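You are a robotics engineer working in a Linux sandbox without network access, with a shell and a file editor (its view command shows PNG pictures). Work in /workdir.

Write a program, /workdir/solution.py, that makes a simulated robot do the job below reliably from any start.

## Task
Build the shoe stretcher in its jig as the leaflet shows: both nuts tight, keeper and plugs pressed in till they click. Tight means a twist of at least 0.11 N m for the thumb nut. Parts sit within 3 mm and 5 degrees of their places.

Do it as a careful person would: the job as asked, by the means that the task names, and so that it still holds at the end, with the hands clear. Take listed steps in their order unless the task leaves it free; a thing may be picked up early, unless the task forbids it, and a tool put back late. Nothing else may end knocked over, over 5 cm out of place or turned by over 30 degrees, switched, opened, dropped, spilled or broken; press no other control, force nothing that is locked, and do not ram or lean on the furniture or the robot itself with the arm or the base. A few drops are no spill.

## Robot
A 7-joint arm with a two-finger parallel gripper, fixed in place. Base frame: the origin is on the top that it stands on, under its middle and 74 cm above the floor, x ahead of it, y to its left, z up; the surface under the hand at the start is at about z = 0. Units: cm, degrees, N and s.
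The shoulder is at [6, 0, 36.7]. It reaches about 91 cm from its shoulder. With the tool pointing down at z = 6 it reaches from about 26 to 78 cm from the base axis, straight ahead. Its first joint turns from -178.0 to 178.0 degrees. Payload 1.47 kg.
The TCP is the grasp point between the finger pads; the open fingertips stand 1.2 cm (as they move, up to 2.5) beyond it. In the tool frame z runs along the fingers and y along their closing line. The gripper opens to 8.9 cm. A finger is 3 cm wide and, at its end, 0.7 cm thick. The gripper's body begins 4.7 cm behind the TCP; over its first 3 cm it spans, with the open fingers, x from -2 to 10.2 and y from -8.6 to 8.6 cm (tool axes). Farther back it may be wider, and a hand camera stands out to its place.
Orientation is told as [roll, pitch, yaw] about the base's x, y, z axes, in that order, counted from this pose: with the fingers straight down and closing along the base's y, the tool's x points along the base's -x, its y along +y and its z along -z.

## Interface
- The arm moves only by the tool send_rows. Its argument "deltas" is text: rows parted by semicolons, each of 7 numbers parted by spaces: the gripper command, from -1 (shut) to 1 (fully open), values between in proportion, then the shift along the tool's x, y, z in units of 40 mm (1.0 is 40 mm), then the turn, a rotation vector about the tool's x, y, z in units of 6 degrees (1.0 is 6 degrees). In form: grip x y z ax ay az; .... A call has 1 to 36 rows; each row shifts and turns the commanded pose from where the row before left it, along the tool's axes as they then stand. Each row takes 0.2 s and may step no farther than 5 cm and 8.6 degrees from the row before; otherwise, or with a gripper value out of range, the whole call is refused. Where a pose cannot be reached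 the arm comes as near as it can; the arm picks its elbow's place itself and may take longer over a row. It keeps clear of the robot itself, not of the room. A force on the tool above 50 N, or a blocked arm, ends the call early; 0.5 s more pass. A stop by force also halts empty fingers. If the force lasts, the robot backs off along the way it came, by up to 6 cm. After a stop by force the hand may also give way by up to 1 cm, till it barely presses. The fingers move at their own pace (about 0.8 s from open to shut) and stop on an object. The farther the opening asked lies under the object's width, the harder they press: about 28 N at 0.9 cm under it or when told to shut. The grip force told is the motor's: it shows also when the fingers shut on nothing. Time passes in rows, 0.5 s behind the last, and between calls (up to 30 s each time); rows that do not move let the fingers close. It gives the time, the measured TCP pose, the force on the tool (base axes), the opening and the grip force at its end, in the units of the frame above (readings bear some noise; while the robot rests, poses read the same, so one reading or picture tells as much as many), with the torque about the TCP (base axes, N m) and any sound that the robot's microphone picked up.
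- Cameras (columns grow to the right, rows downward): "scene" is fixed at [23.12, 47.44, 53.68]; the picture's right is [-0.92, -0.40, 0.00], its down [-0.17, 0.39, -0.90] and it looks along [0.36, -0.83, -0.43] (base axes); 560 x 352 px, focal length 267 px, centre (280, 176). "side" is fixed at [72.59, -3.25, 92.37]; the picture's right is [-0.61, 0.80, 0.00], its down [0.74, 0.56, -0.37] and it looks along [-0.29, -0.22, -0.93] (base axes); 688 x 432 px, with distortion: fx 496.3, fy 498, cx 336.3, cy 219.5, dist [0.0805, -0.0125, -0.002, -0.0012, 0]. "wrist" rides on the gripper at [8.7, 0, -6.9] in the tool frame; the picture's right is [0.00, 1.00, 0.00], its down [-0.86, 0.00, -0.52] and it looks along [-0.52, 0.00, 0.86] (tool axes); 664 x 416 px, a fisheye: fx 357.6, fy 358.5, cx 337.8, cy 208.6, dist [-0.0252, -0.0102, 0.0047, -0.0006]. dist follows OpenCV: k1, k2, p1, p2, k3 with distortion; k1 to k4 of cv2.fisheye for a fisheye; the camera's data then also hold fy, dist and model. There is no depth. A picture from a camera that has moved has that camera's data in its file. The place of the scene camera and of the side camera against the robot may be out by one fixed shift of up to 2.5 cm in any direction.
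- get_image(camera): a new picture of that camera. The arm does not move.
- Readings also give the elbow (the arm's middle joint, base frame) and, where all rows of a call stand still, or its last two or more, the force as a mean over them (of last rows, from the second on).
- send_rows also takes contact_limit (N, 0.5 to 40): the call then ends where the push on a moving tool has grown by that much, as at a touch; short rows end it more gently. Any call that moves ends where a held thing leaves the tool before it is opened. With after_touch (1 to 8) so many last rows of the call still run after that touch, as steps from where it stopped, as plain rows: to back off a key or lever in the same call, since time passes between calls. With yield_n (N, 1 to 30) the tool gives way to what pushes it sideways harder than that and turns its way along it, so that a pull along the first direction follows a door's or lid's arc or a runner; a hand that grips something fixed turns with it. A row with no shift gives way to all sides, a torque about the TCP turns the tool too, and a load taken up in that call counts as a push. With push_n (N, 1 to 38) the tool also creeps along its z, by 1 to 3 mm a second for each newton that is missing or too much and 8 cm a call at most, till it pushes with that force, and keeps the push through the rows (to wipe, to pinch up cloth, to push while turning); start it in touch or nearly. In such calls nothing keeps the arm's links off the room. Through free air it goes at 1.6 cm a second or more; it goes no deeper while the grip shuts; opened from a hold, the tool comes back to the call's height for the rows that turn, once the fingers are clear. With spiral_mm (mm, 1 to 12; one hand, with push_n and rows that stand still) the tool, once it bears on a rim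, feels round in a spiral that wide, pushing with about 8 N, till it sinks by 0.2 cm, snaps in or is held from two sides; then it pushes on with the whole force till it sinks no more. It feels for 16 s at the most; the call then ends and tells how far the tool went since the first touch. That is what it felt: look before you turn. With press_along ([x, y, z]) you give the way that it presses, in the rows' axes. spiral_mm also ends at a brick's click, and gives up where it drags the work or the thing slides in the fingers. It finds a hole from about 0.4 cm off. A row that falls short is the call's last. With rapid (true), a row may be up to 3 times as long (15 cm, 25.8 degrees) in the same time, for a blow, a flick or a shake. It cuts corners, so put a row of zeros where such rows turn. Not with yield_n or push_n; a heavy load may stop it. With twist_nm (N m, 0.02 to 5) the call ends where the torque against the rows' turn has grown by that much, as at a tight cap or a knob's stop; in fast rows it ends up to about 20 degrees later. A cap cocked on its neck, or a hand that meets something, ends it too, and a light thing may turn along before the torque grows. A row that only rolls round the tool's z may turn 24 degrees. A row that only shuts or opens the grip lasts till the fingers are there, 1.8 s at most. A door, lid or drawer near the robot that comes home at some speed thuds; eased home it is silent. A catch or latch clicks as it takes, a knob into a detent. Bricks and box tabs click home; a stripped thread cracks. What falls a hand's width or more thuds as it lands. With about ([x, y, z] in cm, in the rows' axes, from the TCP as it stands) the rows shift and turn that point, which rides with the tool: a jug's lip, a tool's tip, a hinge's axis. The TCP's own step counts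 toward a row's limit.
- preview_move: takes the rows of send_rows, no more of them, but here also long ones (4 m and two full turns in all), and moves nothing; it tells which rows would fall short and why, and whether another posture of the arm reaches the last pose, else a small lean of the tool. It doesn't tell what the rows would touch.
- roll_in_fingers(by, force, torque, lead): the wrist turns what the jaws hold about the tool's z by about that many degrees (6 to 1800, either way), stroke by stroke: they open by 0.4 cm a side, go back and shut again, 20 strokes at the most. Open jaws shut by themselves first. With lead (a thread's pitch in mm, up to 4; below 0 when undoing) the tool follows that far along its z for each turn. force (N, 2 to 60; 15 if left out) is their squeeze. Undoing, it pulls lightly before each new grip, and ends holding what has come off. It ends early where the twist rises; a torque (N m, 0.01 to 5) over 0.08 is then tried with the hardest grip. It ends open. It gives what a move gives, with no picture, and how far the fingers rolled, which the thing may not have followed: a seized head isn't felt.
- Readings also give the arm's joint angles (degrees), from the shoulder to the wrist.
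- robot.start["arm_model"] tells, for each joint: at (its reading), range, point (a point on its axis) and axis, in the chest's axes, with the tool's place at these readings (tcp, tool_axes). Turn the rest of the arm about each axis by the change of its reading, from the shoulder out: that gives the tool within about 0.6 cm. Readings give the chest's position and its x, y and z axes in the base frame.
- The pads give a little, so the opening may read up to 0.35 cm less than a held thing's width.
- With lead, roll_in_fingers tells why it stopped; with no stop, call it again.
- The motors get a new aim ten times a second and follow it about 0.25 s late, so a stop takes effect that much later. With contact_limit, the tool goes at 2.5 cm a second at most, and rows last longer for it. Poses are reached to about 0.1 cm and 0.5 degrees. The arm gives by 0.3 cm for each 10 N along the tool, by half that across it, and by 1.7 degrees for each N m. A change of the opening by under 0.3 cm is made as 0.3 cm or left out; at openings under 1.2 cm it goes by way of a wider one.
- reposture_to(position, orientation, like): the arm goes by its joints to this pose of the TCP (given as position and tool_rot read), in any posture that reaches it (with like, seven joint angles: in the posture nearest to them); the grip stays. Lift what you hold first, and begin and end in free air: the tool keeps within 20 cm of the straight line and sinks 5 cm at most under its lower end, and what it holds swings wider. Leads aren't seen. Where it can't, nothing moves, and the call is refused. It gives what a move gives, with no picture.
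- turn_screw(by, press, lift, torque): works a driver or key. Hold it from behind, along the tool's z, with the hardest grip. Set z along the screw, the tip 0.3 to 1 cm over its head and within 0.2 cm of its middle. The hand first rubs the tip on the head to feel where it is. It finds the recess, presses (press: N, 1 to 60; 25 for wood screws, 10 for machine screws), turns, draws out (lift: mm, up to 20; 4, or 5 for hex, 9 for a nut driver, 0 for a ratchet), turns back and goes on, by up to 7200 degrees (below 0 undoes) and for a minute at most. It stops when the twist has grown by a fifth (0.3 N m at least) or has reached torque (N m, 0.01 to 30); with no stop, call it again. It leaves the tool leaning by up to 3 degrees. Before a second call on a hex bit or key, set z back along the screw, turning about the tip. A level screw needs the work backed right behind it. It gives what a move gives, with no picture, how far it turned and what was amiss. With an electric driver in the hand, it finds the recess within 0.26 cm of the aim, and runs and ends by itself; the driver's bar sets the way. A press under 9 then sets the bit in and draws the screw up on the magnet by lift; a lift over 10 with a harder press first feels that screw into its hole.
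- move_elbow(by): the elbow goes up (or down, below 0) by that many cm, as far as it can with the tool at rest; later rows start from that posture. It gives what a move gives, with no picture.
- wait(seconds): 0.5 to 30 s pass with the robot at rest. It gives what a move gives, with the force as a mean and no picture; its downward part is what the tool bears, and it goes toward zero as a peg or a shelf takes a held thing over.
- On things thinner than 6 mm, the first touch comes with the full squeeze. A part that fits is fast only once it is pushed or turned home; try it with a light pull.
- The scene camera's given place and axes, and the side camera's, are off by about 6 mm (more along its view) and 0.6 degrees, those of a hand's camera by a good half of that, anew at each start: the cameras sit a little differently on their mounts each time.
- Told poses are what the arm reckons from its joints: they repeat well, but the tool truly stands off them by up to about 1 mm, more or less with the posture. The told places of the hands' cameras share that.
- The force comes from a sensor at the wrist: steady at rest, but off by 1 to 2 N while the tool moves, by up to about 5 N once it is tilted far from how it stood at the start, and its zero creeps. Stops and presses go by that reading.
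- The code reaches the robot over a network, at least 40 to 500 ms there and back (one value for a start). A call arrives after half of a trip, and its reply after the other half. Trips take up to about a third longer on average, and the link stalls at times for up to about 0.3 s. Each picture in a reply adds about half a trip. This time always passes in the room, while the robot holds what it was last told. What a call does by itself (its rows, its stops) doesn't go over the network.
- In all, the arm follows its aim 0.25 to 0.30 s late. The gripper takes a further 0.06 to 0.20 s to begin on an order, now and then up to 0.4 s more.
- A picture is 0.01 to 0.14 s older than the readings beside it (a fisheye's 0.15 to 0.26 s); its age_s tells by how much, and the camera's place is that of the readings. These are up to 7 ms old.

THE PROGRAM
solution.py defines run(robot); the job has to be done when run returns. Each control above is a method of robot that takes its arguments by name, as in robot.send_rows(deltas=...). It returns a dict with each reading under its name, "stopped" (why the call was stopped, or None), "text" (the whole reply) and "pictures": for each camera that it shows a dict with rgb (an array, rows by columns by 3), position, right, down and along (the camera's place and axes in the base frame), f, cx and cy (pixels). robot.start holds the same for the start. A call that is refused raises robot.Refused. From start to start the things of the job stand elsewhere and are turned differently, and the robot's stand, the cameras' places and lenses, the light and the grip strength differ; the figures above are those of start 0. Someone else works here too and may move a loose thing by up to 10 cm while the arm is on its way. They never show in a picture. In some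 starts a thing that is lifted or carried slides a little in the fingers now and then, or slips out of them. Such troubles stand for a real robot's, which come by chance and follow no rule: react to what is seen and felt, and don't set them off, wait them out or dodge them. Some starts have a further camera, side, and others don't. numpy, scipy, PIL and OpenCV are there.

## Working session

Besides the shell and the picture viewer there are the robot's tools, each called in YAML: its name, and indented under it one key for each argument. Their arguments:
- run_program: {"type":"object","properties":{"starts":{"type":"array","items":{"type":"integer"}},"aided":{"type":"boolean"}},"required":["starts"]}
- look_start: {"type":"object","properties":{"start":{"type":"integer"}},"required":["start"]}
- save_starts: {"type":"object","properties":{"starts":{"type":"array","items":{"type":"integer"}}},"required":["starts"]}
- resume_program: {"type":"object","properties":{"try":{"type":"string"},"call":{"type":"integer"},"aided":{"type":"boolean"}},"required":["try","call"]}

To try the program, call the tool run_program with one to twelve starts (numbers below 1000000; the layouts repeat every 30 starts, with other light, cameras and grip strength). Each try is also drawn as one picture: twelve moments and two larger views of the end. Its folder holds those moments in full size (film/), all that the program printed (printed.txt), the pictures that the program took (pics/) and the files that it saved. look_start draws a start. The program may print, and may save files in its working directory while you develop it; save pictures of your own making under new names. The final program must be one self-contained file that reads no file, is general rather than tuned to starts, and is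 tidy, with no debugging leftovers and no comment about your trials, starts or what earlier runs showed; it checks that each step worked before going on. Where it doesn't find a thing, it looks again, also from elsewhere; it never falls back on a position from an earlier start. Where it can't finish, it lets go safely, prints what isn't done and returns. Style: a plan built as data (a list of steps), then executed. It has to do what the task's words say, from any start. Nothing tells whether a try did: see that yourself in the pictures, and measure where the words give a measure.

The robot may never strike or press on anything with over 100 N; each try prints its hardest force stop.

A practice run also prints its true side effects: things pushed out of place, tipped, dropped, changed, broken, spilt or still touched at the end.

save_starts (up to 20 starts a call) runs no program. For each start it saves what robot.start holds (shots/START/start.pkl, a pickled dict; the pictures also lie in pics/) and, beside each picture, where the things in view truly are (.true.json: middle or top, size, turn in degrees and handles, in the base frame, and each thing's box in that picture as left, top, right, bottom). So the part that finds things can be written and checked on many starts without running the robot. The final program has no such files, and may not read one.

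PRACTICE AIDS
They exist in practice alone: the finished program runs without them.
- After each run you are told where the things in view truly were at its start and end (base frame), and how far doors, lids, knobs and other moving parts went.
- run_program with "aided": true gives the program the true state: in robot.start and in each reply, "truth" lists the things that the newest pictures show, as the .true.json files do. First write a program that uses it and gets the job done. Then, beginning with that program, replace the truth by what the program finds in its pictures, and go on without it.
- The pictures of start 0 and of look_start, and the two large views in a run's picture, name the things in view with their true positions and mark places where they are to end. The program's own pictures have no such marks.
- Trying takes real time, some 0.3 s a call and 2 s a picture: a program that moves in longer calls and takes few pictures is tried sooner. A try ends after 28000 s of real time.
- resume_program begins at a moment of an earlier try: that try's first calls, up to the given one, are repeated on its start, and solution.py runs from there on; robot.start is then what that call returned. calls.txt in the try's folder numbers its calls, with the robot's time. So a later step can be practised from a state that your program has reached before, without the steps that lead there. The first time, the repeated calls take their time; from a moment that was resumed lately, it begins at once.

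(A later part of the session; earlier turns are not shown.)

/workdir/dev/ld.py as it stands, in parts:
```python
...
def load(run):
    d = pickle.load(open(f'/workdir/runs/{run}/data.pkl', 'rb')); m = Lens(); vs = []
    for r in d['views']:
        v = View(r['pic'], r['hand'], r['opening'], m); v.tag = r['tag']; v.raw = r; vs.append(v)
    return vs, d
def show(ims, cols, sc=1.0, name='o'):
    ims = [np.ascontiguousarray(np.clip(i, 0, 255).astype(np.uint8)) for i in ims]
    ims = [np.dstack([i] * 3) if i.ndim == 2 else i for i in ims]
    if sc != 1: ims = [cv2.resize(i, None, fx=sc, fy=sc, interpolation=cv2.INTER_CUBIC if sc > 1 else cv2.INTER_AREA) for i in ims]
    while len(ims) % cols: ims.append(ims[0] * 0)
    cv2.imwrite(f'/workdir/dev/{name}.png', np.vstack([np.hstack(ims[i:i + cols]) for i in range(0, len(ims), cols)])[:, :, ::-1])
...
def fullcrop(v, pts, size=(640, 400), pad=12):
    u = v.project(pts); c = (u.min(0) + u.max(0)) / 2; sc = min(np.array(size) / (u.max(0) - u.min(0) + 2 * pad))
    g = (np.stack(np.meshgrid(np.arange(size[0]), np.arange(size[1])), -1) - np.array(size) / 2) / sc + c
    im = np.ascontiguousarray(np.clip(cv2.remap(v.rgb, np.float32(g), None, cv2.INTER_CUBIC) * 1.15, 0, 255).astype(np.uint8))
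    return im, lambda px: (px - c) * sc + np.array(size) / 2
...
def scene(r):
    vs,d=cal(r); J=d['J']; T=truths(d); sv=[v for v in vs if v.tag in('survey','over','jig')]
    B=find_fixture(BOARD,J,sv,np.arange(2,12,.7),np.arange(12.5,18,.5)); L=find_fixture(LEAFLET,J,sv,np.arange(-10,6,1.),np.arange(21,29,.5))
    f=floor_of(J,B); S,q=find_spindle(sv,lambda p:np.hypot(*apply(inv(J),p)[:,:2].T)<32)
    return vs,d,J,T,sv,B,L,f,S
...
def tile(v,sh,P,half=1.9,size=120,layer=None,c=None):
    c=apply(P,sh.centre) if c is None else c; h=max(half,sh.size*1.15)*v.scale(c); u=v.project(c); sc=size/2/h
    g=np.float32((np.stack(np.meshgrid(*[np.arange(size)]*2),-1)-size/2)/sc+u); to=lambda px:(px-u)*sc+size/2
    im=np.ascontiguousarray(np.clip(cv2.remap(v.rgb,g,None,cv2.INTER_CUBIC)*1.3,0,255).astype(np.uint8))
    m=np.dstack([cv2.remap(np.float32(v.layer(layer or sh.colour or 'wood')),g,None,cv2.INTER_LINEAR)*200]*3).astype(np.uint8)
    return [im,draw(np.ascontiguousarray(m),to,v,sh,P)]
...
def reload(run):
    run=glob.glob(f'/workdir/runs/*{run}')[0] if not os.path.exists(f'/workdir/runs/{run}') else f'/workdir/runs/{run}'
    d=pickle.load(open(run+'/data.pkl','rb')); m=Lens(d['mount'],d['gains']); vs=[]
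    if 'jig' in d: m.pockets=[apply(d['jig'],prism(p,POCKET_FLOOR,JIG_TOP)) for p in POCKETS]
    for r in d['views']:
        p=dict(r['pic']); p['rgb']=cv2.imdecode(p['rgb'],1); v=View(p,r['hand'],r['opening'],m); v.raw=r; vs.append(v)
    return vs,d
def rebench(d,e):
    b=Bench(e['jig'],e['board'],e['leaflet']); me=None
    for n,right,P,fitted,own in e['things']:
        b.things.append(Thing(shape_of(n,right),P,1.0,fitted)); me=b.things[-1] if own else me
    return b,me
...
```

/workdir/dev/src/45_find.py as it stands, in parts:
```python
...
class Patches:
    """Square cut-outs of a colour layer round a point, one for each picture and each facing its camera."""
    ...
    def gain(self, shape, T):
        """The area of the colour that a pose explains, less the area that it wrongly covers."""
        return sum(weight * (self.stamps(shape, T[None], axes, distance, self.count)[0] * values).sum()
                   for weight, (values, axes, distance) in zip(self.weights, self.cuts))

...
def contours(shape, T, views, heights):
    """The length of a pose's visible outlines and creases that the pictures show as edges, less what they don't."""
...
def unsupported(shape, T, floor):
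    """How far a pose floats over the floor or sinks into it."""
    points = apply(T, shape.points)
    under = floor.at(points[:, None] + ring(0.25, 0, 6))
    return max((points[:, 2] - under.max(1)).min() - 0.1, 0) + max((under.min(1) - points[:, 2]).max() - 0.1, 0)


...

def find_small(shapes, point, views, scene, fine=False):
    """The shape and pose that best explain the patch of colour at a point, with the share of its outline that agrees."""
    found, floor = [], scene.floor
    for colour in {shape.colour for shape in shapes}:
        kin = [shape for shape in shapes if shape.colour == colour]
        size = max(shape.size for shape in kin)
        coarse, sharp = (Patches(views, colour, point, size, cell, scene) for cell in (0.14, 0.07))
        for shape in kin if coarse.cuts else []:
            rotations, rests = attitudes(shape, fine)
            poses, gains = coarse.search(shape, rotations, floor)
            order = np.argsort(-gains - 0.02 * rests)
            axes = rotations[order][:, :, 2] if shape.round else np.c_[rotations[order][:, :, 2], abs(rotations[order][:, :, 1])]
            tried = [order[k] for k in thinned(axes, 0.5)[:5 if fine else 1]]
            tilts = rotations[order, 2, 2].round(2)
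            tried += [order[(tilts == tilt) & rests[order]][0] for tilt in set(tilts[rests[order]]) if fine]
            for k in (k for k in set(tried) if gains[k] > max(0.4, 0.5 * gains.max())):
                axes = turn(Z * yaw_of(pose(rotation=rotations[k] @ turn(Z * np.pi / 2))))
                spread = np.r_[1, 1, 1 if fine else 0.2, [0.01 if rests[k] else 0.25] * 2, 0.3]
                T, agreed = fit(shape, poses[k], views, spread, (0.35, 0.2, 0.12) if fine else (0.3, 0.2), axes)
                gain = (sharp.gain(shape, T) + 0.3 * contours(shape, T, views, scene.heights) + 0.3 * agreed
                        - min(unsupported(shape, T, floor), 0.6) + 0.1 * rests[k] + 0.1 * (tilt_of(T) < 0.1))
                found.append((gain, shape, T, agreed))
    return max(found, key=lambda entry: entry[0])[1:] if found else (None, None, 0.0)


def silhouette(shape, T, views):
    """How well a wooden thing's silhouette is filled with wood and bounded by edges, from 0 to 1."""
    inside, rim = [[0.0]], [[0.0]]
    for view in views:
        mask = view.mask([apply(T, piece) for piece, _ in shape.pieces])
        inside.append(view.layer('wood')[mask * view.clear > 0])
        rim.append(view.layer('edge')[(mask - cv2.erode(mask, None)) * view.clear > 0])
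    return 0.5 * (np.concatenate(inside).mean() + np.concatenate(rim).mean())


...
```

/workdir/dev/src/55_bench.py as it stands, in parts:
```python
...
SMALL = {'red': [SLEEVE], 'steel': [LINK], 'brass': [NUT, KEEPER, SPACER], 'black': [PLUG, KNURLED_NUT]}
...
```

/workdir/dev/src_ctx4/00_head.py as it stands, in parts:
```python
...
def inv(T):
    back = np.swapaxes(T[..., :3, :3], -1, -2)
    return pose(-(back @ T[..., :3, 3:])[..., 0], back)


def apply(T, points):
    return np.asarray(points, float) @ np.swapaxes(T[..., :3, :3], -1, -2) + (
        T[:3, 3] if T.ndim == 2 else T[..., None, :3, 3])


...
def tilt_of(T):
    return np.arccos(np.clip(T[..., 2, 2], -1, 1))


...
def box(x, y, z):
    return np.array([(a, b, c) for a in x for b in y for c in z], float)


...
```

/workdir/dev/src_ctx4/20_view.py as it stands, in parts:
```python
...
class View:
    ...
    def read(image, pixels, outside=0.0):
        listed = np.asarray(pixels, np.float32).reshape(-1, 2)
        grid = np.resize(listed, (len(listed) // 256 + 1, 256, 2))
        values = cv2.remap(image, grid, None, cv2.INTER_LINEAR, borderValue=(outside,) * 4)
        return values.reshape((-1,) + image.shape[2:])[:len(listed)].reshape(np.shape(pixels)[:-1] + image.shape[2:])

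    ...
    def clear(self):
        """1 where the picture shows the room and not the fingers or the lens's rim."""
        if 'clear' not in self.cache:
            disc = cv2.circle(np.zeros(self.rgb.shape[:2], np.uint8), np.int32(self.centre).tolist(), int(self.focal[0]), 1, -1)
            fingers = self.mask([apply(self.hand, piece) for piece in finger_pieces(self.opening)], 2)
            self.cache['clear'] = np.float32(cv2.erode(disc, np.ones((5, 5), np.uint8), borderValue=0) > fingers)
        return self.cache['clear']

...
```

```bash
cd /workdir; dev/sm 021_start0 021_start4 | cut -c1-260; dev/sm 021_start3 021_start6 | cut -c1-420
```

```text
== 021_start0
Ltoe#15: ASIDE(spindle t4) !!a part slipped out of the fingers 
Ltoe#34: ASIDE(spindle t5) T0.04 ASIDE(half t0) T-0.01 gone(plug) l5/5 HAND[-0.12, -0.06, 0.27] t3 T0.20 | chk [0.01, -0.0, -0.04] a0.72
Rtoe#94: l0/0 T0.00 | chk [0.08, 0.06, 0.01] a0.89
heel block#117: l5/5 T0.29 SP[0.07, 0.11, -0.0] | chk [-0.01, -0.08, -0.11] a0.89
spindle#142: l0/2 T0.07 | chk [-0.01, -0.1, -0.02] a0.60
keeper#169: l0/0 T0.13 15N* | chk [-0.1, 0.07, -0.18] a0.89
toe link#200: l0/0 T0.37 | chk [-0.02, 0.1, -0.15] a0.61
Lnut#223: l0/0 T1.00>0.47 r720 r720 r720 r10! r1! | chk [0.02, -0.03, -0.02] a0.70
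Rnut#266: l20/10 HAND[0.02, -0.0, -0.11] t3 T1.03>1.01 T0.98>0.40 r720 r720 r675! r1! | chk [-0.02, -0.02, -0.13] a0.77
LinstepP#322: gone(plug) l0/0 T0.77>0.61 @[-0.04, -0.1] 10N* | chk [0.02, -0.01, -0.15] a0.96
RinstepP#371: ASIDE(plug t180) T- ASIDE(plug t93) T0.13 l22/20 HAND[0.17, 0.03, -0.04] t13 T0.88>0.87 T0.92>0.92 T0.92>0.91 T0.74>0.61 @[0.21, -0.18] 43N noclick 0.11 PRESS T0.68 18N* | chk [-0.04, -0.05, -0.08] a0.97
LfrontP#489: gone(plug) l0/0 T0.92>0.92 T0.91>0.90 T0.91>0.91 T0.93>0.92 T0.93>0.92 T0.89>0.56 @[0.16, -0.06] 12N* | chk [0.03, -0.05, -0.11] a0.93
RfrontP#575: l0/0 !!a part slipped out of the fingers 
RfrontP#594: ASIDE(plug t115) !!no way to take the plug 
RfrontP#604: ASIDE(plug t116) !!no way to take the plug 
RfrontP#614: ASIDE(plug t116) !!no way to take the plug 
RfrontP#624: ASIDE(plug t119) !!a part slipped out of the fingers 
RfrontP#645: ASIDE(plug t93) T0.03 l34/15 T0.68>0.60 @[-0.02, 0.02] 17N noclick -0.01 PRESS T0.61 27N* | chk [-0.08, -0.01, -0.08] a0.90
end calls 712 views 129 clock 1730 cpu 78
== 021_start4
Ltoe#17: ASIDE(spindle t5) T0.03 l20/20 HAND[-0.08, -0.01, 0.29] t5 T0.38 SP[0.04, -0.11, -0.14] | chk [-0.08, -0.1, 0.1] a0.83
Rtoe#66: l10/10 T0.08 | chk [0.04, 0.01, 0.07] a0.83
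heel block#89: l10/10 T-0.05 | chk [0.0, 0.03, -0.02] a0.99
spindle#116: !!the spindle is no longer where it was 
spindle#134: l9/11 T0.01 | chk [0.09, 0.03, -0.02] a0.64
keeper#162: l10/10 T0.21 1N noclick -0.17 PRESS T0.18 17N* | chk [-0.05, -0.04, -0.13] a0.93
toe link#195: l0/0 T0.36 | chk [-0.01, -0.09, 0.02] a0.67
Lnut#220: l0/0 T0.41 r720 r720 r683! r1! | chk [-0.01, 0.02, 0.0] a0.76
Rnut#256: l0/0 T1.02>0.45 r720 r720 r720 r1! r1! | chk [0.01, 0.0, -0.04] a0.76
LinstepP#302: l0/0 HAND[-0.18, -0.08, -0.0] t0 T0.87>0.87 T0.83>0.57 @[-0.15, -0.04] 9N* | chk [0.01, 0.01, -0.04] a0.96
RinstepP#344: l0/0 T0.78>0.59 @[0.01, 0.08] 17N* | chk [0.02, -0.01, -0.06] a0.93
LfrontP#380: l0/0 T0.81>0.63 @[0.1, 0.05] 16N* | chk [-0.02, -0.0, -0.04] a0.94
RfrontP#416: l0/0 T0.82>0.58 @[0.07, 0.03] 17N* | chk [0.03, 0.04, -0.1] a0.91
end calls 455 views 88 clock 1294 cpu 54
== 021_start3
Ltoe#17: ASIDE(spindle t2) T-0.03 ASIDE(half t0) T- l5/5 T0.07 | chk [0.08, 0.03, 0.07] a0.88
Rtoe#75: l15/15 T0.13 | chk [0.12, 0.01, 0.06] a0.88
heel block#98: l10/10 T-0.03 | chk [0.04, 0.02, -0.05] a0.99
spindle#125: l0/0 HAND[-0.13, -0.01, -0.24] t1 T- | chk [-0.04, -0.06, -0.04] a0.64
keeper#149: ASIDE(keeper t90) T0.78 l0/0 T0.10 18N* | chk [-0.05, 0.04, -0.15] a0.93
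toe link#203: l5/5 T0.41 | chk [0.01, 0.05, -0.0] a0.67
Lnut#230: l0/0 T0.44 r720 r720 r720 r17! r1! | chk [0.0, -0.07, -0.08] a0.75
Rnut#272: l0/0 T0.48 r720 r720 r720 r11! r1! | chk [-0.04, -0.0, -0.12] a0.72
LinstepP#318: l10/10 T0.72>0.61 @[0.04, -0.0] 7N* | chk [0.01, -0.01, -0.03] a0.91
RinstepP#350: l0/0 T0.75>0.52 @[0.02, -0.0] 10N* | chk [0.07, 0.08, 0.03] a0.91
LfrontP#387: ASIDE(plug t33) !!no way to take the plug 
LfrontP#398: ASIDE(plug t171) T0.37 ASIDE(plug t93) T0.00 l36/15 T0.84>0.58 @[-0.06, -0.06] 44N noclick 0.06 PRESS T0.63 14N* | chk [-0.06, 0.05, -0.02] a0.85
RfrontP#486: gone(plug) gone(plug) gone(plug) gone(plug) gone(plug) gone(plug) gone(plug) gone(plug) !!no plug to be found 
RfrontP#582: gone(plug) gone(plug) gone(plug) gone(plug) gone(plug) gone(plug) gone(plug) gone(plug) gone(plug) gone(plug) gone(plug) gone(plug) !!no plug to be found 
RfrontP#714: ASIDE(plug t0) !!no way to take the plug 
RfrontP#725: gone(plug) gone(plug) gone(plug) gone(plug) gone(plug) gone(plug) ASIDE(plug t51) !!no way to take the plug 
RfrontP#781: gone(plug) gone(plug) gone(plug) gone(plug) gone(plug) gone(plug) gone(plug) gone(plug) gone(plug) gone(plug) gone(plug) gone(plug) !!no plug to be found 
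RfrontP#903: gone(plug) gone(plug) gone(plug) gone(plug) gone(plug) gone(plug) gone(plug) gone(plug) gone(plug) ASIDE(plug t51) !!no way to take the plug 
RfrontP#996: gone(plug) gone(plug) gone(plug) gone(plug) gone(plug) gone(plug) gone(plug) gone(plug) gone(plug) !!no plug to be found 
end calls 1100 views 337 clock 3294 cpu 173
== 021_start6
Ltoe#21: ASIDE(half t0) !!the toe half is no longer where it was 
Ltoe#36: ASIDE(half t0) T- l5/5 HAND[-0.02, -0.12, -0.12] t4 T0.31 SP[-0.12, -0.17, 0.15] | chk [0.11, 0.2, -0.0] a0.81
Rtoe#83: l20/20 T0.40 SP[-0.08, 0.15, -0.12] | chk [0.06, 0.13, 0.05] a0.91
heel block#107: l0/0 HAND[0.16, 0.19, -0.0] t5 T0.05 | chk [-0.13, -0.21, -0.07] a0.98
spindle#134: l0/1 T0.02 | chk [0.04, -0.08, 0.03] a0.62
keeper#160: ASIDE(keeper t180) T0.00 ASIDE(keeper t180) T0.09 ASIDE(keeper t90) T0.07 l38/15 T0.89>0.87 T0.70>0.59 @[-0.04, -0.14] 0N noclick -0.02 PRESS T0.30 11N* | chk [-0.02, -0.04, -0.16] a0.89
toe link#260: l0/0 T0.33 | chk [0.08, 0.05, 0.04] a0.51
Lnut#287: l5/5 T0.43 r720 r720 r720 r1! r2! | chk [0.02, -0.02, -0.05] a0.74
Rnut#324: l0/0 !!a part slipped out of the fingers 
Rnut#342: l0/0 T0.99>0.43 r720 r720 r720 r11! r2! | chk [-0.01, 0.02, -0.14] a0.80
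LinstepP#385: l0/0 T0.83>0.60 @[-0.03, 0.06] 11N* | chk [-0.04, 0.06, 0.01] a0.97
RinstepP#424: l0/0 HAND[0.15, -0.03, -0.47] t180 T0.39 45N noclick 0.01 PRESS T1.03 42N noclick 1.21 !!the right instep plug is not home | chk [-0.06, 0.07, 0.27] a0.86
RinstepP#481: PRESS T1.02 43N noclick 1.21 !!the right instep plug is not home | chk [-0.05, 0.03, 0.28] a0.87
RinstepP#505: PRESS T1.01 44N noclick 1.24 !!the right instep plug is not home | chk [0.02, 0.02, 0.29] a0.81
RinstepP#528: PRESS T1.01 44N noclick 1.23 !!the right instep plug is not home | chk [-0.06, 0.07, 0.28] a0.73
RinstepP#552: PRESS T1.02 47N noclick 1.24 !!the right instep plug is not home | chk [0.02, 0.03, 0.28] a0.82
RinstepP#576: PRESS T1.00 44N noclick 1.21 !!the right instep plug is not home | chk [-0.03, 0.06, 0.23] a0.89
RinstepP#599: PRESS T0.99 42N noclick 1.21 !!the right instep plug is not home | chk [-0.02, 0.06, 0.24] a0.91
end calls 624 views 102 clock 1793 cpu 55
```

```bash
cd /workdir; grep -A22 "> do  right instep plug \[call 424" runs/021_start6/log.txt | cut -c1-200; cat dev/fits.py; cat dev/pics.py
```

```text
> do  right instep plug [call 424, t 1354]
  > inspect  <plug [-6.16 13.89  0.77] y17.5 t50.8 s0.91> [call 424, t 1354]
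    view 84 q [ 20.  41.   4. 105. -51.  34. -70.]
    view 85 q [  7.  41.   1. 106.  48.  31.  72.]
  < inspect True <plug [-5.39 14.1   0.37] y132.6 t0.0 s0.58> TRUE bunion plug d[-0.04  0.27 -0.43] dyaw 68.7 tilt 180
  < choose_grasp <grasp c0.38 w1.9 open 3.3/3.3 lean 0/0 q[16. 50. -0. 93. -0. 37. 63.]>
  < choose_grasp <grasp c0.08 w1.9 open 3.3/3.3 lean 0/0 q[16. 50. -0. 93. -0. 36. 63.]>
  > take  <plug [-5.39 14.1   0.37] y132.6 t0.0 s0.58>  [call 429, t 1372]
    view 86 q [23. 47. -9. 94.  9. 40. 57.]
    fit plug (v86) moved [ 0.06 -0.3  -0.02] [-0. -0. -0.] agreed 0.87 -> [-5.22 14.35  0.35] y132.6 t0.0 T bunion plug d[ 0.02 -0.02 -0.45] dyaw 68.7 tilt 180
    #434 send_rows {'contact_limit': 6} p[63.91, 15.97, 3.85] q[22 50 -7 93 10 36 56] F[-0.1, -0.2, 0.6] M[0.02, 0.01, 0.01] w3.32  
  > insert  right instep plug [call 436, t 1386]
    view 87 q [ 33.  20.  -5. 133.   4.  27.  55.]
    fit plug (v87) moved [ 0.03 -0.04 -0.06] [-0.25 -0.42  0.  ] agreed 0.87 -> [ 4.   -2.26  6.93] y149.7 t0.2 
    fit plug (v87) moved [-0.01 -0.02 -0.12] [-0.38 -0.65  0.  ] agreed 0.85 -> [ 4.01 -2.29  6.87] y149.7 t0.5 
    in hand  TRUE bunion plug d[ 0.15 -0.03 -0.47] dyaw 68.8 tilt 180
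    fit toe half (v87) moved [ 0.06  0.05 -0.02] [-0.    0.   -0.17] agreed 1.00 -> [ 6.99 -2.77  1.18] y-0.3 t0.0 T toe half d[-0.03  0.01 -0.07] dyaw -0.2 tilt 0
    #441 send_rows {'contact_limit': 3.0} p[45.66, 21.22, 8.48] q[ 32  23  -4 132   4  24  54] F[0.1, -0.2, 0.8] M[0.02, 0.02, 0.02] w1.88 stopped in row 9: TOUCH 
    touch True [-0.02  0.    0.64]
  pushed 45 N clicked False over floor 0.01
  > press  right instep plug <plug [ 4.08 -2.38  4.36] y149.8 t0.1 s0.58> [call 458, t 1428]
    #461 send_rows {'contact_limit': 3.0} p[45.55, 21.24, 9.86] q[ 35  21  -7 133   6  25  68] F[-0.2, -0.2, 1.3] M[0.03, 0.01, 0.0] w0.00 stopped in row 8: TOUCH 
    touch True [0.04 0.05 1.28]
exec(open('/workdir/dev/ld.py').read())
vs,d=reload(sys.argv[1]); want=[int(a) for a in sys.argv[2:]]; ims=[]
for k in want:
    es=[e for e in d['events'] if e['name']=='fit' and k in e['views']]
    if not es: ims.append(cv2.resize(vs[k].rgb,(480,320)))
    for e in es[:1]+es[-1:]*(len(es)>1 and es[-1]['shape']!=es[0]['shape']): ims.append(overlay(vs[k],shape_of(e['shape'],e['right']),e['after']))
show(ims,min(3,len(ims)))
exec(open('/workdir/dev/ld.py').read())
vs,d=reload(sys.argv[1]); ims=[vs[int(a)].rgb for a in sys.argv[2:]]
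show(ims,min(2,len(ims)) if len(ims)<5 else 3,1 if len(ims)<5 else .72)
```

```bash
cd /workdir; dev/lg 021_start3 '> do  left front plug' 14 200;  dev/lg 021_start3 '> do  right front plug' 400 200 | grep -v "choose_grasp\|send_rows\|reposture\|> inspect" | head -70
```

```text
> do  left front plug [call 387, t 1117]
  > inspect  <plug [ 2.63 22.16  0.87] y174.8 t0.0 s0.78> [call 387, t 1117]
  < inspect True <plug [ 2.62 24.63 -0.2 ] y-95.1 t33.2 s0.57> TRUE bunion plug d[-0.06 -0.31 -0.46] dyaw 76.9 tilt 153
  < choose_grasp None
  < choose_grasp None
  < choose_grasp None
  < choose_grasp None
  > put_aside  <plug [ 2.62 24.63 -0.2 ] y-95.1 t33.2 s0.57>  [call 392, t 1137]
    < choose_grasp None
    < choose_grasp None
    TROUBLE no way to take the plug
  TROUBLE no way to take the plug
> recover  [call 392, t 1137]
  notice_small + <plug [ 2.6  23.69  2.1 ] y-89.8 t171.0 s0.74>  TRUE bunion plug d[-0.08 -0.07  0.02] dyaw 82.1 tilt 153
> do  right front plug [call 486, t 1347]
  < inspect False <plug [ 2.6  23.69  2.1 ] y-89.8 t171.0 s0.74> TRUE bunion plug d[-0.08 -0.07  0.02] dyaw 82.1 tilt 153
  notice_small + <keeper [ 5.22 -0.69  6.15] y49.1 t90.0 s0.74>  TRUE bunion plug d[-1.36  2.08  0.55] dyaw -46.0 tilt 0
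  notice_small + <keeper [ 8.37 -1.51  3.59] y85.4 t53.0 s0.43>  TRUE toe half d[-1.77 -1.75  0.68] dyaw 85.4 tilt 0
  notice_small + <knurled nut [ 2.49 24.49 -0.18] y-173.9 t0.0 s0.47>  TRUE bunion plug d[ 0.03 -0.71 -0.58] dyaw -2.0 tilt 153
  notice_small + <plug [8.26 1.62 5.64] y106.2 t93.1 s0.52>  TRUE bunion plug d[0.41 1.93 1.38] dyaw -66.8 tilt 5
    notice_small - <keeper [ 5.22 -0.69  6.15] y49.1 t90.0 s0.74>
  < inspect False <plug [8.26 1.62 5.64] y106.2 t93.1 s0.52> TRUE bunion plug d[0.41 1.93 1.38] dyaw -66.8 tilt 5
  notice_small + <plug [ 4.88 -0.08  2.87] y-162.5 t171.0 s0.53>  TRUE toe half d[ 1.62 -2.58 -1.52] dyaw -162.6 tilt 0
  notice_small + <plug [10.69 -1.04  0.11] y96.0 t50.9 s0.68>  TRUE toe link d[ 1.64  0.26 -3.46] dyaw 95.9 tilt 0
    notice_small - <keeper [ 8.37 -1.51  3.59] y85.4 t53.0 s0.43>
  < inspect False <plug [10.69 -1.04  0.11] y96.0 t50.9 s0.68> TRUE toe link d[ 1.64  0.26 -3.46] dyaw 95.9 tilt 0
  notice_small + <plug [ 2.85 21.78  4.  ] y-116.9 t143.0 s0.79>  TRUE bunion plug d[-0.6   1.46  2.11] dyaw 55.0 tilt 153
  notice_small + <plug [10.29 -0.02  2.26] y172.0 t171.0 s0.70>  TRUE toe link d[ 1.81  0.03 -2.92] dyaw 171.9 tilt 0
    notice_small - <knurled nut [ 2.49 24.49 -0.18] y-173.9 t0.0 s0.47>
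  < inspect False <plug [ 2.85 21.78  4.  ] y-116.9 t143.0 s0.79> TRUE bunion plug d[-0.6   1.46  2.11] dyaw 55.0 tilt 153
  notice_small + <plug [ 2.71 23.17  1.84] y-78.5 t143.0 s0.79>  TRUE bunion plug d[-0.07  0.02 -0.06] dyaw 93.5 tilt 153
  < inspect False <plug [10.29 -0.02  2.26] y172.0 t171.0 s0.70> TRUE toe link d[ 1.81  0.03 -2.92] dyaw 171.9 tilt 0
  notice_small + <plug [10.54  1.18  0.09] y-89.5 t51.0 s0.62>  TRUE toe link d[ 1.7  -0.41 -3.48] dyaw -89.6 tilt 0
    notice_small - <plug [ 4.88 -0.08  2.87] y-162.5 t171.0 s0.53>
  < inspect False <plug [10.54  1.18  0.09] y-89.5 t51.0 s0.62> TRUE toe link d[ 1.7  -0.41 -3.48] dyaw -89.6 tilt 0
  notice_small + <toe link [-21.66  33.66   0.13] y-111.2 t0.0 s0.41>  TRUE leaflet d[ 22.27   0.69 -12.97] dyaw -111.2 tilt 0
  notice_small + <plug [10.47  0.87  0.12] y-92.0 t50.9 s0.64>  TRUE toe link d[ 1.81 -0.11 -3.45] dyaw -92.1 tilt 0
  notice_small + <plug [ 8.27 -1.06  4.64] y-89.7 t92.9 s0.43>  TRUE bunion plug d[0.68 2.65 0.39] dyaw 97.3 tilt 5
  < inspect False <plug [ 8.27 -1.06  4.64] y-89.7 t92.9 s0.43> TRUE bunion plug d[0.68 2.65 0.39] dyaw 97.3 tilt 5
  notice_small + <plug [-30.58  39.38   1.8 ] y-24.3 t143.0 s0.49>  TRUE leaflet d[ 31.73  -5.29 -12.29] dyaw -24.3 tilt 0
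  < inspect False <plug [-30.58  39.38   1.8 ] y-24.3 t143.0 s0.49> TRUE leaflet d[ 31.73  -5.29 -12.29] dyaw -24.3 tilt 0
  TROUBLE no plug to be found
> recover  [call 581, t 1625]
> do  right front plug [call 582, t 1627]
  < inspect False <plug [10.47  0.87  0.12] y-92.0 t50.9 s0.64> TRUE toe link d[ 1.81 -0.11 -3.45] dyaw -92.1 tilt 0
  notice_small + <plug [10.45  0.91  0.12] y-93.4 t50.9 s0.65>  TRUE toe link d[ 1.84 -0.15 -3.45] dyaw -93.5 tilt 0
  < inspect False <plug [10.45  0.91  0.12] y-93.4 t50.9 s0.65> TRUE toe link d[ 1.84 -0.15 -3.45] dyaw -93.5 tilt 0
  notice_small + <plug [10.55  1.17  0.12] y-93.1 t50.9 s0.65>  TRUE toe link d[ 1.75 -0.41 -3.45] dyaw -93.2 tilt 0
  < inspect False <plug [10.55  1.17  0.12] y-93.1 t50.9 s0.65> TRUE toe link d[ 1.75 -0.41 -3.45] dyaw -93.2 tilt 0
  notice_small + <plug [5.27 0.14 2.38] y166.0 t0.0 s0.54>  TRUE toe half d[ 1.48  2.55 -0.02] dyaw 165.9 tilt 0
  notice_small + <plug [10.04 -1.06  1.02] y-111.1 t93.0 s0.41>  TRUE toe link d[ 1.85  0.12 -3.23] dyaw -111.2 tilt 0
  notice_small + <plug [ 5.03 -0.69  0.1 ] y124.2 t51.0 s0.47>  TRUE toe half d[ 2.05 -2.57 -2.67] dyaw 124.1 tilt 0
  < inspect False <plug [5.27 0.14 2.38] y166.0 t0.0 s0.54> TRUE toe half d[ 1.48  2.55 -0.02] dyaw 165.9 tilt 0
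  < inspect False <plug [ 5.03 -0.69  0.1 ] y124.2 t51.0 s0.47> TRUE toe half d[ 2.05 -2.57 -2.67] dyaw 124.1 tilt 0
  notice_small + <plug [10.78 -0.04  3.67] y-4.5 t171.0 s0.67>  TRUE toe link d[ 1.63  0.02 -1.52] dyaw -4.6 tilt 0
  < inspect False <plug [10.78 -0.04  3.67] y-4.5 t171.0 s0.67> TRUE toe link d[ 1.63  0.02 -1.52] dyaw -4.6 tilt 0
  notice_small + <plug [ 5.41 -0.75  0.11] y129.4 t51.0 s0.50>  TRUE toe half d[ 1.73 -2.47 -2.66] dyaw 129.4 tilt 0
  < inspect False <plug [ 5.41 -0.75  0.11] y129.4 t51.0 s0.50> TRUE toe half d[ 1.73 -2.47 -2.66] dyaw 129.4 tilt 0
  notice_small + <plug [10.63 -0.1   3.68] y-14.5 t171.0 s0.62>  TRUE toe link d[ 1.78  0.05 -1.51] dyaw -14.5 tilt 0
  < inspect False <plug [10.63 -0.1   3.68] y-14.5 t171.0 s0.62> TRUE toe link d[ 1.78  0.05 -1.51] dyaw -14.5 tilt 0
  notice_small + <plug [ 5.47 -0.72  0.1 ] y127.6 t51.0 s0.51>  TRUE toe half d[ 1.66 -2.51 -2.67] dyaw 127.5 tilt 0
  notice_small + <plug [6.59 1.09 2.4 ] y71.9 t93.0 s0.41>  TRUE toe half d[ 0.47  2.54 -1.05] dyaw 71.8 tilt 0
  < inspect False <plug [6.59 1.09 2.4 ] y71.9 t93.0 s0.41> TRUE toe half d[ 0.47  2.54 -1.05] dyaw 71.8 tilt 0
  < inspect False <plug [ 2.71 23.17  1.84] y-78.5 t143.0 s0.79> TRUE bunion plug d[-0.07  0.02 -0.06] dyaw 93.5 tilt 153
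  notice_small + <toe link [46.17 10.06  0.34] y-136.6 t0.0 s0.40>  TRUE thumb nut d[-33.93  -7.82  -4.36] dyaw 92.4 tilt 0
  notice_small + <keeper [4.08 2.65 6.7 ] y-74.7 t52.9 s0.43>  TRUE bunion plug d[-0.61  0.16  1.6 ] dyaw -169.8 tilt 0
  notice_small + <knurled nut [ 3.02 24.53 -0.14] y-179.5 t0.0 s0.40>  TRUE bunion plug d[-0.5  -0.75 -0.54] dyaw -7.5 tilt 153
  notice_small + <plug [11.61 -0.89  3.78] y-43.8 t93.0 s0.55>  TRUE toe link d[ 1.36  0.19 -0.47] dyaw -43.8 tilt 0
  < inspect False <plug [11.61 -0.89  3.78] y-43.8 t93.0 s0.55> TRUE toe link d[ 1.36  0.19 -0.47] dyaw -43.8 tilt 0
  notice_small + <plug [8.14 1.72 5.84] y106.3 t93.1 s0.51>  TRUE bunion plug d[0.53 1.83 1.58] dyaw -66.8 tilt 5
    notice_small - <keeper [4.08 2.65 6.7 ] y-74.7 t52.9 s0.43>
  < inspect False <plug [8.14 1.72 5.84] y106.3 t93.1 s0.51> TRUE bunion plug d[0.53 1.83 1.58] dyaw -66.8 tilt 5
  notice_small + <plug [ 2.42 22.66  2.61] y-117.9 t143.0 s0.88>  TRUE bunion plug d[-0.18  0.59  0.71] dyaw 54.1 tilt 153
  TROUBLE no plug to be found
> recover  [call 713, t 2031]
> do  right front plug [call 714, t 2033]
  < inspect True <plug [ 5.41  0.01 -0.22] y-173.9 t0.0 s0.46> TRUE toe half d[ 1.24 -2.62 -2.62] dyaw -174.0 tilt 0
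  > put_aside  <plug [ 5.41  0.01 -0.22] y-173.9 t0.0 s0.46>  [call 720, t 2056]
    TROUBLE no way to take the plug
  TROUBLE no way to take the plug
> recover  [call 720, t 2056]
> do  right front plug [call 725, t 2067]
  < inspect False <plug [10.04 -1.06  1.02] y-111.1 t93.0 s0.41> TRUE toe link d[ 1.85  0.12 -3.23] dyaw -111.2 tilt 0
  notice_small + <plug [10.3   1.    0.12] y-83.2 t50.9 s0.62>  TRUE toe link d[ 1.86 -0.24 -3.45] dyaw -83.3 tilt 0
```

```bash
cd /workdir/dev; grep -n -A4 "> inspect  <plug \[ 2.63 22.16\|> inspect  <plug \[ 2.6  23.69" ../runs/021_start3/log.txt | cut -c1-120; cat > crops.py <<'E'
exec(open('/workdir/dev/ld.py').read())
# crops.py RUN,view,x,y,z ... (jig frame)
ims=[]; cache={}
for a in sys.argv[1:]:
    run,*r=a.split(','); k=int(r[0]); vs,d=cache.setdefault(run,None) or cache.__setitem__(run,reload(run)) or cache[run]
    P=apply(d['jig'],[float(x) for x in r[1:4]]); v=vs[k]; h=float(r[4]) if len(r)>4 else 3.0
    im,_=fullcrop(v,P+box((-h,h),(-h,h),[0])*0.7,(320,320),0); ims.append(im)
show(ims,min(4,len(ims)))
E
python crops.py 021_start6,84,-5.3,14.3,1.8 021_start6,85,-5.3,14.3,1.8 021_start6,86,-5.3,14.3,1.8 021_start6,87,4,-2.26,8.2 
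```

```text
368:  > inspect  <plug [ 2.63 22.16  0.87] y174.8 t0.0 s0.78> [call 387, t 1117]
369-    view 77 q [-57.  44.  17. 101. -57.  46. -61.]
370-    view 78 q [-64.  37.  15. 119.  52.   1. 105.]
371-  < inspect True <plug [ 2.62 24.63 -0.2 ] y-95.1 t33.2 s0.57> TRUE bunion plug d[-0.06 -0.31 -0.46] dyaw 76.9 tilt 
372-  < choose_grasp None
--
477:  > inspect  <plug [ 2.6  23.69  2.1 ] y-89.8 t171.0 s0.74> [call 486, t 1347]
478-    view 93 q [-47.  46.   3.  98. -46.  39. -68.]
479-    view 94 q [-54.  35.   3. 118.  68.   8.  92.]
480-  < inspect False <plug [ 2.6  23.69  2.1 ] y-89.8 t171.0 s0.74> TRUE bunion plug d[-0.08 -0.07  0.02] dyaw 82.1 til
481-  view 95 q [-24.   9. -22. 116. -32.  38.  68.]
```

View /workdir/dev/o.png

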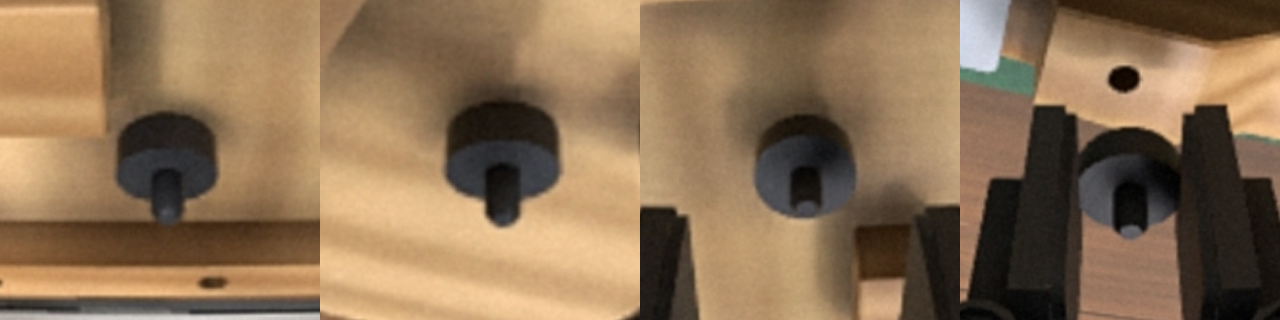

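```bash
cd /workdir/dev; cat > t_cand.py <<'E'
exec(open('/workdir/dev/ld.py').read())
import inspect as I
src=open('/workdir/dev/src/45_find.py').read(); src=src[src.index('def find_small'):src.index('def silhouette')]
src=src.replace("found.append((gain, shape, T, agreed))","found.append((gain, shape, T, agreed)); CANDS.append((gain,shape,T,agreed,gains[k],sharp.gain(shape,T),contours(shape,T,views,scene.heights),unsupported(shape,T,floor),rests[k]))")
CANDS=[]; exec(src); ims=[]
for a in sys.argv[1:]:
    run,k=a.split(','); k=int(k); vs,d=reload(run); e=[e for e in d['events'] if e['name']=='inspect' and e['view']==k][0]
    b,me=rebench(d,e); views=vs[k:k+2]; CANDS.clear(); col=me.shape.colour
    r=find_small(SMALL[col],me.middle,views,b.scene(col),fine=True); print(a)
    for c in sorted(CANDS,key=lambda c:-c[0])[:7]: print('  %.2f %s tilt %.0f at %s agreed %.2f coarse %.2f sharp %.2f cont %.2f unsup %.2f rest %d'%(c[0],c[1].name,np.degrees(tilt_of(c[2])),apply(inv(b.jig)@c[2],c[1].centre).round(2),*c[3:]))
    for v in views: ims+=tile(v,r[0] or me.shape,r[1] if r[0] else me.pose,2.6,160)
    P=Patches(views,col,me.middle,me.shape.size,0.07,b.scene(col))
    ims+=[cv2.resize(np.dstack([c[0]*127+128]*3),(160,160)) for c in P.cuts]+[ims[0]*0]*(2-len(P.cuts))
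show(ims,6,1.3)
E
python t_cand.py 021_start6,84 021_start3,77 021_start3,93
```

```text
021_start6,84
  1.80 plug tilt 0 at [-5.39 14.1   1.64] agreed 0.58 coarse 1.15 sharp 1.26 cont 1.85 unsup 0.39 rest 1
  1.35 plug tilt 143 at [-5.37 14.1   1.6 ] agreed 0.56 coarse 1.15 sharp 1.22 cont -0.45 unsup 0.00 rest 1
  1.27 plug tilt 93 at [-5.4  14.33  1.57] agreed 0.58 coarse 1.21 sharp 1.26 cont -0.68 unsup 0.06 rest 1
  1.22 plug tilt 180 at [-5.32 14.16  1.4 ] agreed 0.66 coarse 1.20 sharp 1.32 cont -1.32 unsup 0.00 rest 1
  1.20 plug tilt 171 at [-5.37 14.16  1.46] agreed 0.64 coarse 1.22 sharp 1.32 cont -1.36 unsup 0.00 rest 1
  1.18 plug tilt 93 at [-5.33 14.18  1.51] agreed 0.53 coarse 1.19 sharp 1.23 cont -0.65 unsup 0.11 rest 1
  1.10 plug tilt 93 at [-5.26 14.16  1.54] agreed 0.48 coarse 1.21 sharp 1.28 cont -1.15 unsup 0.08 rest 1
021_start3,77
  2.67 plug tilt 33 at [ 2.57 23.89  0.85] agreed 0.57 coarse 1.63 sharp 1.55 cont 4.04 unsup 0.26 rest 0
  2.51 plug tilt 51 at [ 2.73 23.82  0.94] agreed 0.54 coarse 1.62 sharp 1.54 cont 2.35 unsup 0.00 rest 1
  2.45 plug tilt 55 at [ 2.7  23.84  0.9 ] agreed 0.53 coarse 1.66 sharp 1.55 cont 2.48 unsup 0.00 rest 0
  2.16 plug tilt 93 at [ 2.6  23.77  0.83] agreed 0.48 coarse 1.64 sharp 1.53 cont 1.32 unsup 0.01 rest 1
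  2.04 plug tilt 107 at [ 2.54 23.78  0.89] agreed 0.45 coarse 1.66 sharp 1.53 cont 1.25 unsup 0.00 rest 0
  1.66 plug tilt 171 at [ 2.66 23.84  0.93] agreed 0.45 coarse 1.57 sharp 1.68 cont -0.85 unsup 0.00 rest 1
  1.53 plug tilt 0 at [ 2.6  23.88  0.97] agreed 0.49 coarse 1.52 sharp 1.56 cont -0.33 unsup 0.28 rest 1
021_start3,93
  4.14 knurled nut tilt 0 at [ 2.52 25.    1.36] agreed 0.34 coarse 4.50 sharp 4.49 cont -0.32 unsup 0.56 rest 1
  2.87 plug tilt 143 at [ 2.6  23.91  0.89] agreed 0.44 coarse 2.52 sharp 2.31 cont 1.09 unsup 0.00 rest 1
  2.45 plug tilt 119 at [ 2.65 23.86  0.9 ] agreed 0.46 coarse 2.51 sharp 2.19 cont 0.43 unsup 0.00 rest 0
  2.39 plug tilt 51 at [ 2.71 24.23  1.09] agreed 0.30 coarse 2.48 sharp 2.44 cont -0.81 unsup 0.00 rest 1
  2.37 plug tilt 93 at [ 2.9  24.42  0.97] agreed 0.34 coarse 2.47 sharp 2.34 cont -0.57 unsup 0.00 rest 1
  2.24 plug tilt 0 at [ 2.59 24.02  0.99] agreed 0.35 coarse 2.46 sharp 2.24 cont -0.15 unsup 0.26 rest 1
  2.04 plug tilt 171 at [ 2.82 24.35  0.87] agreed 0.28 coarse 2.44 sharp 2.33 cont -1.20 unsup 0.12 rest 1
```

View /workdir/dev/o.png

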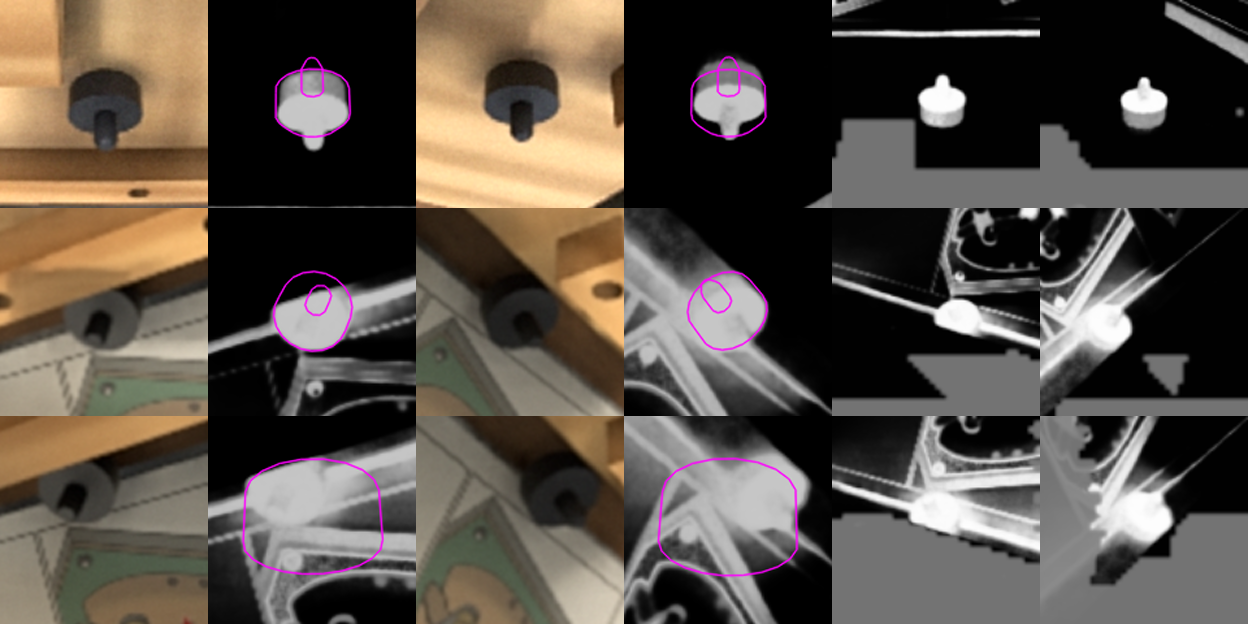

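```bash
cd /workdir/dev; python - <<'E'
import pickle,numpy as np
d=pickle.load(open('../runs/021_start3/data.pkl','rb')); last=None
for k,v in enumerate(d['views']):
    for t in v['truth'] or []:
        if t['name']=='bunion plug' and np.hypot(t['centre'][0]-43.4,t['centre'][1]+47)<3:
            s=(t['centre'],t['tilt'])
            if s!=last: print(k,s)
            last=s
E
grep -n "view [6-9] \|view 1[0-2] " ../runs/021_start3/log.txt | head; cat src/20_view.py
```

```text
0 ([43.4, -46.6, 2.1], 6)
11 ([43.4, -48.3, 1.1], 153)
11:  view 6 q [-38.  23.  10. 123. -20.  43. 137.]
12:  view 7 q [-63.  19.  28. 137. -35.  18.  41.]
33:    view 8 q [-38.  18.  -7. 124.   3.  37.  43.]
34:    view 9 q [-52.  16.  14. 128.  -4.  37. -80.]
43:      view 10 q [-22.  25. -14. 138.  -6.  13.  62.]
50:    view 11 q [-16.  68.  -0.  51. -10.  48.  35.]
51:    view 12 q [-21.  70.  -6.  46.  20.  57. 118.]
# ---------------------------------------------------------------- pictures

def soft(value):
    return 0.5 + 0.5 * np.tanh(0.5 * value)


@dataclass
class Lens:
    """What all pictures share: the camera's place on the tool, gains that undo its colour cast, the grey pockets."""
    mount: np.ndarray = field(default_factory=CAMERA_MOUNT.copy)
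    gains: np.ndarray = field(default_factory=lambda: np.ones(3, np.float32))
    pockets: list = field(default_factory=list)


class View:
    """One picture of the wrist camera."""

    def __init__(self, picture, hand, opening, lens):
        self.rgb = np.asarray(picture['rgb'], np.float32)
        self.focal = np.array([picture['f'], picture.get('fy', picture['f'])])
        self.centre = np.array([picture['cx'], picture['cy']])
        self.dist = np.asarray(picture['dist'], float)
        self.hand, self.opening, self.lens = hand, opening, lens
        self.size = np.array(self.rgb.shape[1::-1])
        self.cache = {}

    @property
    def camera(self):
        return self.hand @ self.lens.mount

    @property
    def eye(self):
        return self.camera[:3, 3]

    def bend(self, angle):
        a2, k = angle * angle, self.dist
        return 1 + a2 * (k[0] + a2 * (k[1] + a2 * (k[2] + a2 * k[3])))

    def project(self, points):
        camera = self.camera
        local = (points - camera[:3, 3]) @ camera[:3, :3]
        radius = np.maximum(np.hypot(local[..., 0], local[..., 1]), 1e-9)
        angle = np.minimum(np.arctan2(radius, local[..., 2]), 1.35)
        return self.centre + self.focal * local[..., :2] * (angle * self.bend(angle) / radius)[..., None]

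    def rays(self, pixels):
        m = (np.asarray(pixels, float) - self.centre) / self.focal
        bent = np.maximum(np.linalg.norm(m, axis=-1), 1e-9)
        angle = bent
        for _ in range(6):
            angle = bent / self.bend(angle)
        return np.concatenate([m * (np.sin(angle) / bent)[..., None], np.cos(angle)[..., None]], -1) @ self.camera[:3, :3].T

    def at_height(self, pixels, z):
        rays = self.rays(pixels)
        return self.eye + rays * ((z - self.eye[2]) / np.minimum(rays[..., 2], -1e-3))[..., None]

    @staticmethod
    def read(image, pixels, outside=0.0):
        listed = np.asarray(pixels, np.float32).reshape(-1, 2)
        grid = np.resize(listed, (len(listed) // 256 + 1, 256, 2))
        values = cv2.remap(image, grid, None, cv2.INTER_LINEAR, borderValue=(outside,) * 4)
        return values.reshape((-1,) + image.shape[2:])[:len(listed)].reshape(np.shape(pixels)[:-1] + image.shape[2:])

    def mask(self, pieces, grow=0):
        """1 where the picture shows any of these convex pieces."""
        mask, axis = np.zeros(self.rgb.shape[:2], np.uint8), self.camera[:3, 2]
        for piece in pieces:
            if (unit(piece - self.eye) @ axis).max() > 0.3:
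                cv2.fillConvexPoly(mask, np.int32(16 * cv2.convexHull(np.float32(self.project(piece)))), 1, shift=4)
        return cv2.dilate(mask, np.ones((2 * grow + 1,) * 2, np.uint8))

    @property
    def clear(self):
        """1 where the picture shows the room and not the fingers or the lens's rim."""
        if 'clear' not in self.cache:
            disc = cv2.circle(np.zeros(self.rgb.shape[:2], np.uint8), np.int32(self.centre).tolist(), int(self.focal[0]), 1, -1)
            fingers = self.mask([apply(self.hand, piece) for piece in finger_pieces(self.opening)], 2)
            self.cache['clear'] = np.float32(cv2.erode(disc, np.ones((5, 5), np.uint8), borderValue=0) > fingers)
        return self.cache['clear']

    def cover(self, pieces):
        """Leaves out of the clear part of the picture what these pieces hide."""
        self.cache['clear'] = self.clear * (1 - self.mask(pieces, 2))

    def sees(self, points):
        return (self.read(self.clear, self.project(points)) > 0.99) & ~behind_stand(self.eye, points)

    @property
    def green(self):
        if 'green' not in self.cache:
            self.cache['green'] = self.rgb @ np.float32([-0.385, 1, -0.615])
        return self.cache['green']

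    def layer(self, name):
        """For each pixel: how well it fits a material's colour, its log brightness, or how much it is a dark spot."""
        if name not in self.cache:
            rgb = cv2.GaussianBlur(self.rgb, (0, 0), 0.7)
            r, light, b = cv2.split(np.log(rgb * self.lens.gains + 4))
            redder, warmer = r - light, light - b
            grey = soft((0.18 - np.hypot(redder, warmer + 0.03)) / 0.025)
            glare = soft((rgb[..., 1] - 238) / 3) * np.maximum(soft((rgb[..., 2] - 222) / 4), soft((warmer - 0.42) / 0.02))
            glare = np.maximum(glare, 0.85 * soft((rgb[..., 1] - 249) / 1.5))
            bright = np.log(rgb @ np.float32([0.5, 0.4, 0.1]) + 10)
            blurs = [cv2.GaussianBlur(bright, (0, 0), s) for s in (0.9, 1.5, 2.5, 4.2, 7.0)]
            spot = np.max([wide - fine for fine, wide in zip(blurs, blurs[2:])], 0)
            red, green, blue = cv2.split(rgb * self.lens.gains)
            dull = (0.62 * soft((19 - red + blue) / 2.5) + 0.38 * soft((6 - red + blue) / 2)) * soft((red - green + 10) / 1.5)
            dark, steel = soft((105 - green) / 8), np.maximum(grey * soft((light - 3.9) / 0.08), glare)
            if self.lens.pockets:
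                pocket = self.mask(self.lens.pockets, 2) > 0
                size = int(np.clip(2.8 * self.scale(self.lens.pockets[0].mean(0)), 9, 91)) | 1
                shade = cv2.morphologyEx(light, cv2.MORPH_BLACKHAT, np.ones((size, size), np.uint8))
                dark, steel = np.where(pocket, dark * (0.45 * soft((shade - 0.33) / 0.05) + 0.55 * soft((shade - 0.8) / 0.08)), dark), np.where(pocket, 0.45 * steel, steel)
            self.cache.update(
                edge=np.minimum(np.hypot(*np.gradient(blurs[0])) / 0.08, 1),
                tones=np.log(rgb + 12), bright=bright, spot=np.clip(spot / 0.25, 0, 1), black=dull * dark, steel=steel,
                brass=np.maximum(soft((warmer - 0.52 - 0.3 * np.maximum(0, 4.4 - light)) / 0.035), 0.7 * glare),
                red=soft((redder - warmer - 0.27) / 0.035) * soft((redder - 0.3) / 0.03),
                wood=soft((light - 4.72) / 0.12 + np.minimum(0.035 - redder + warmer, 0.1) / 0.025)
                * soft((redder - 0.07) / 0.015) * soft((0.52 - warmer) / 0.03))
        return self.cache[name]

    def value(self, name, points, unseen=0.0):
        return np.where(self.sees(points), self.read(self.layer(name), self.project(points)), unseen)

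    def scale(self, point):
        """Pixels to a cm at a point."""
        return self.focal[0] / np.linalg.norm(point - self.eye, axis=-1)


def behind_stand(eye, points):
    """Whether the robot's plate hides points from an eye."""
    hidden = False
    for z in (PLATE[2][0], PLATE[2][1]):
        share = np.clip((z - points[..., 2:]) / np.maximum(eye[..., 2:] - points[..., 2:], 1e-3), 0, 1)
        x, y, _ = np.moveaxis(points + share * (eye - points), -1, 0)
        hidden = hidden | (x > PLATE[0][0]) & (x < PLATE[0][1]) & (y > PLATE[1][0]) & (y < PLATE[1][1])
    return hidden


def finger_pieces(opening):
    """Convex pieces that cover the fingers and their links, in the tool frame."""
    half, tip = opening / 2, tip_depth(opening)
    pieces = [box((-1.5, 1.5), (half, half + 0.7), (tip, tip - 4.6)),
              box((-0.9, 0.9), (half, half + 1.45), (tip - 1.5, tip - 4.6)),
              np.r_[box((-1.6, 1.6), (half + 0.2, half + 2.2), (tip - 3.9, tip - 6.5)),
                    box((-1.6, 1.6), (half + 0.2, half + 4.6), (tip - 5.6, tip - 6.5))]]
    return [piece * (1, side, 1) for piece in pieces for side in (1, -1)]


def steepest(view, image, pixels, normals, reach):
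    """Offsets along the normals to where the image falls fastest, and how fast it falls there."""
    steps = np.arange(-reach - 1, reach + 1.1, 0.5)
    line = pixels[:, None] + steps[:, None] * normals[:, None]
    fall = -2 * ndimage.gaussian_filter1d(view.read(image, line), 1.5, axis=1, order=1, mode='nearest')
    best = np.clip((fall * (1 - 0.3 * (steps / reach) ** 2)).argmax(1), 1, len(steps) - 2)
    before, peak, after = (fall[np.arange(len(fall)), best + k] for k in (-1, 0, 1))
    offset = steps[best] + np.clip(0.25 * (before - after) / np.minimum(before - 2 * peak + after, -1e-6), -0.5, 0.5)
    return offset, np.where(abs(offset) < reach, peak, 0.0)


def image_normals(view, points, tangents, outward):
    """Pixels of edge points, and the unit normals of their edges there, pointing outward."""
    pixels = view.project(points)
    along = view.project(points + 0.02 * tangents) - pixels
    normals = unit(np.stack([along[:, 1], -along[:, 0]], 1))
    return pixels, normals * np.sign(((view.project(points + 0.02 * outward) - pixels) * normals).sum(1))[:, None]
```

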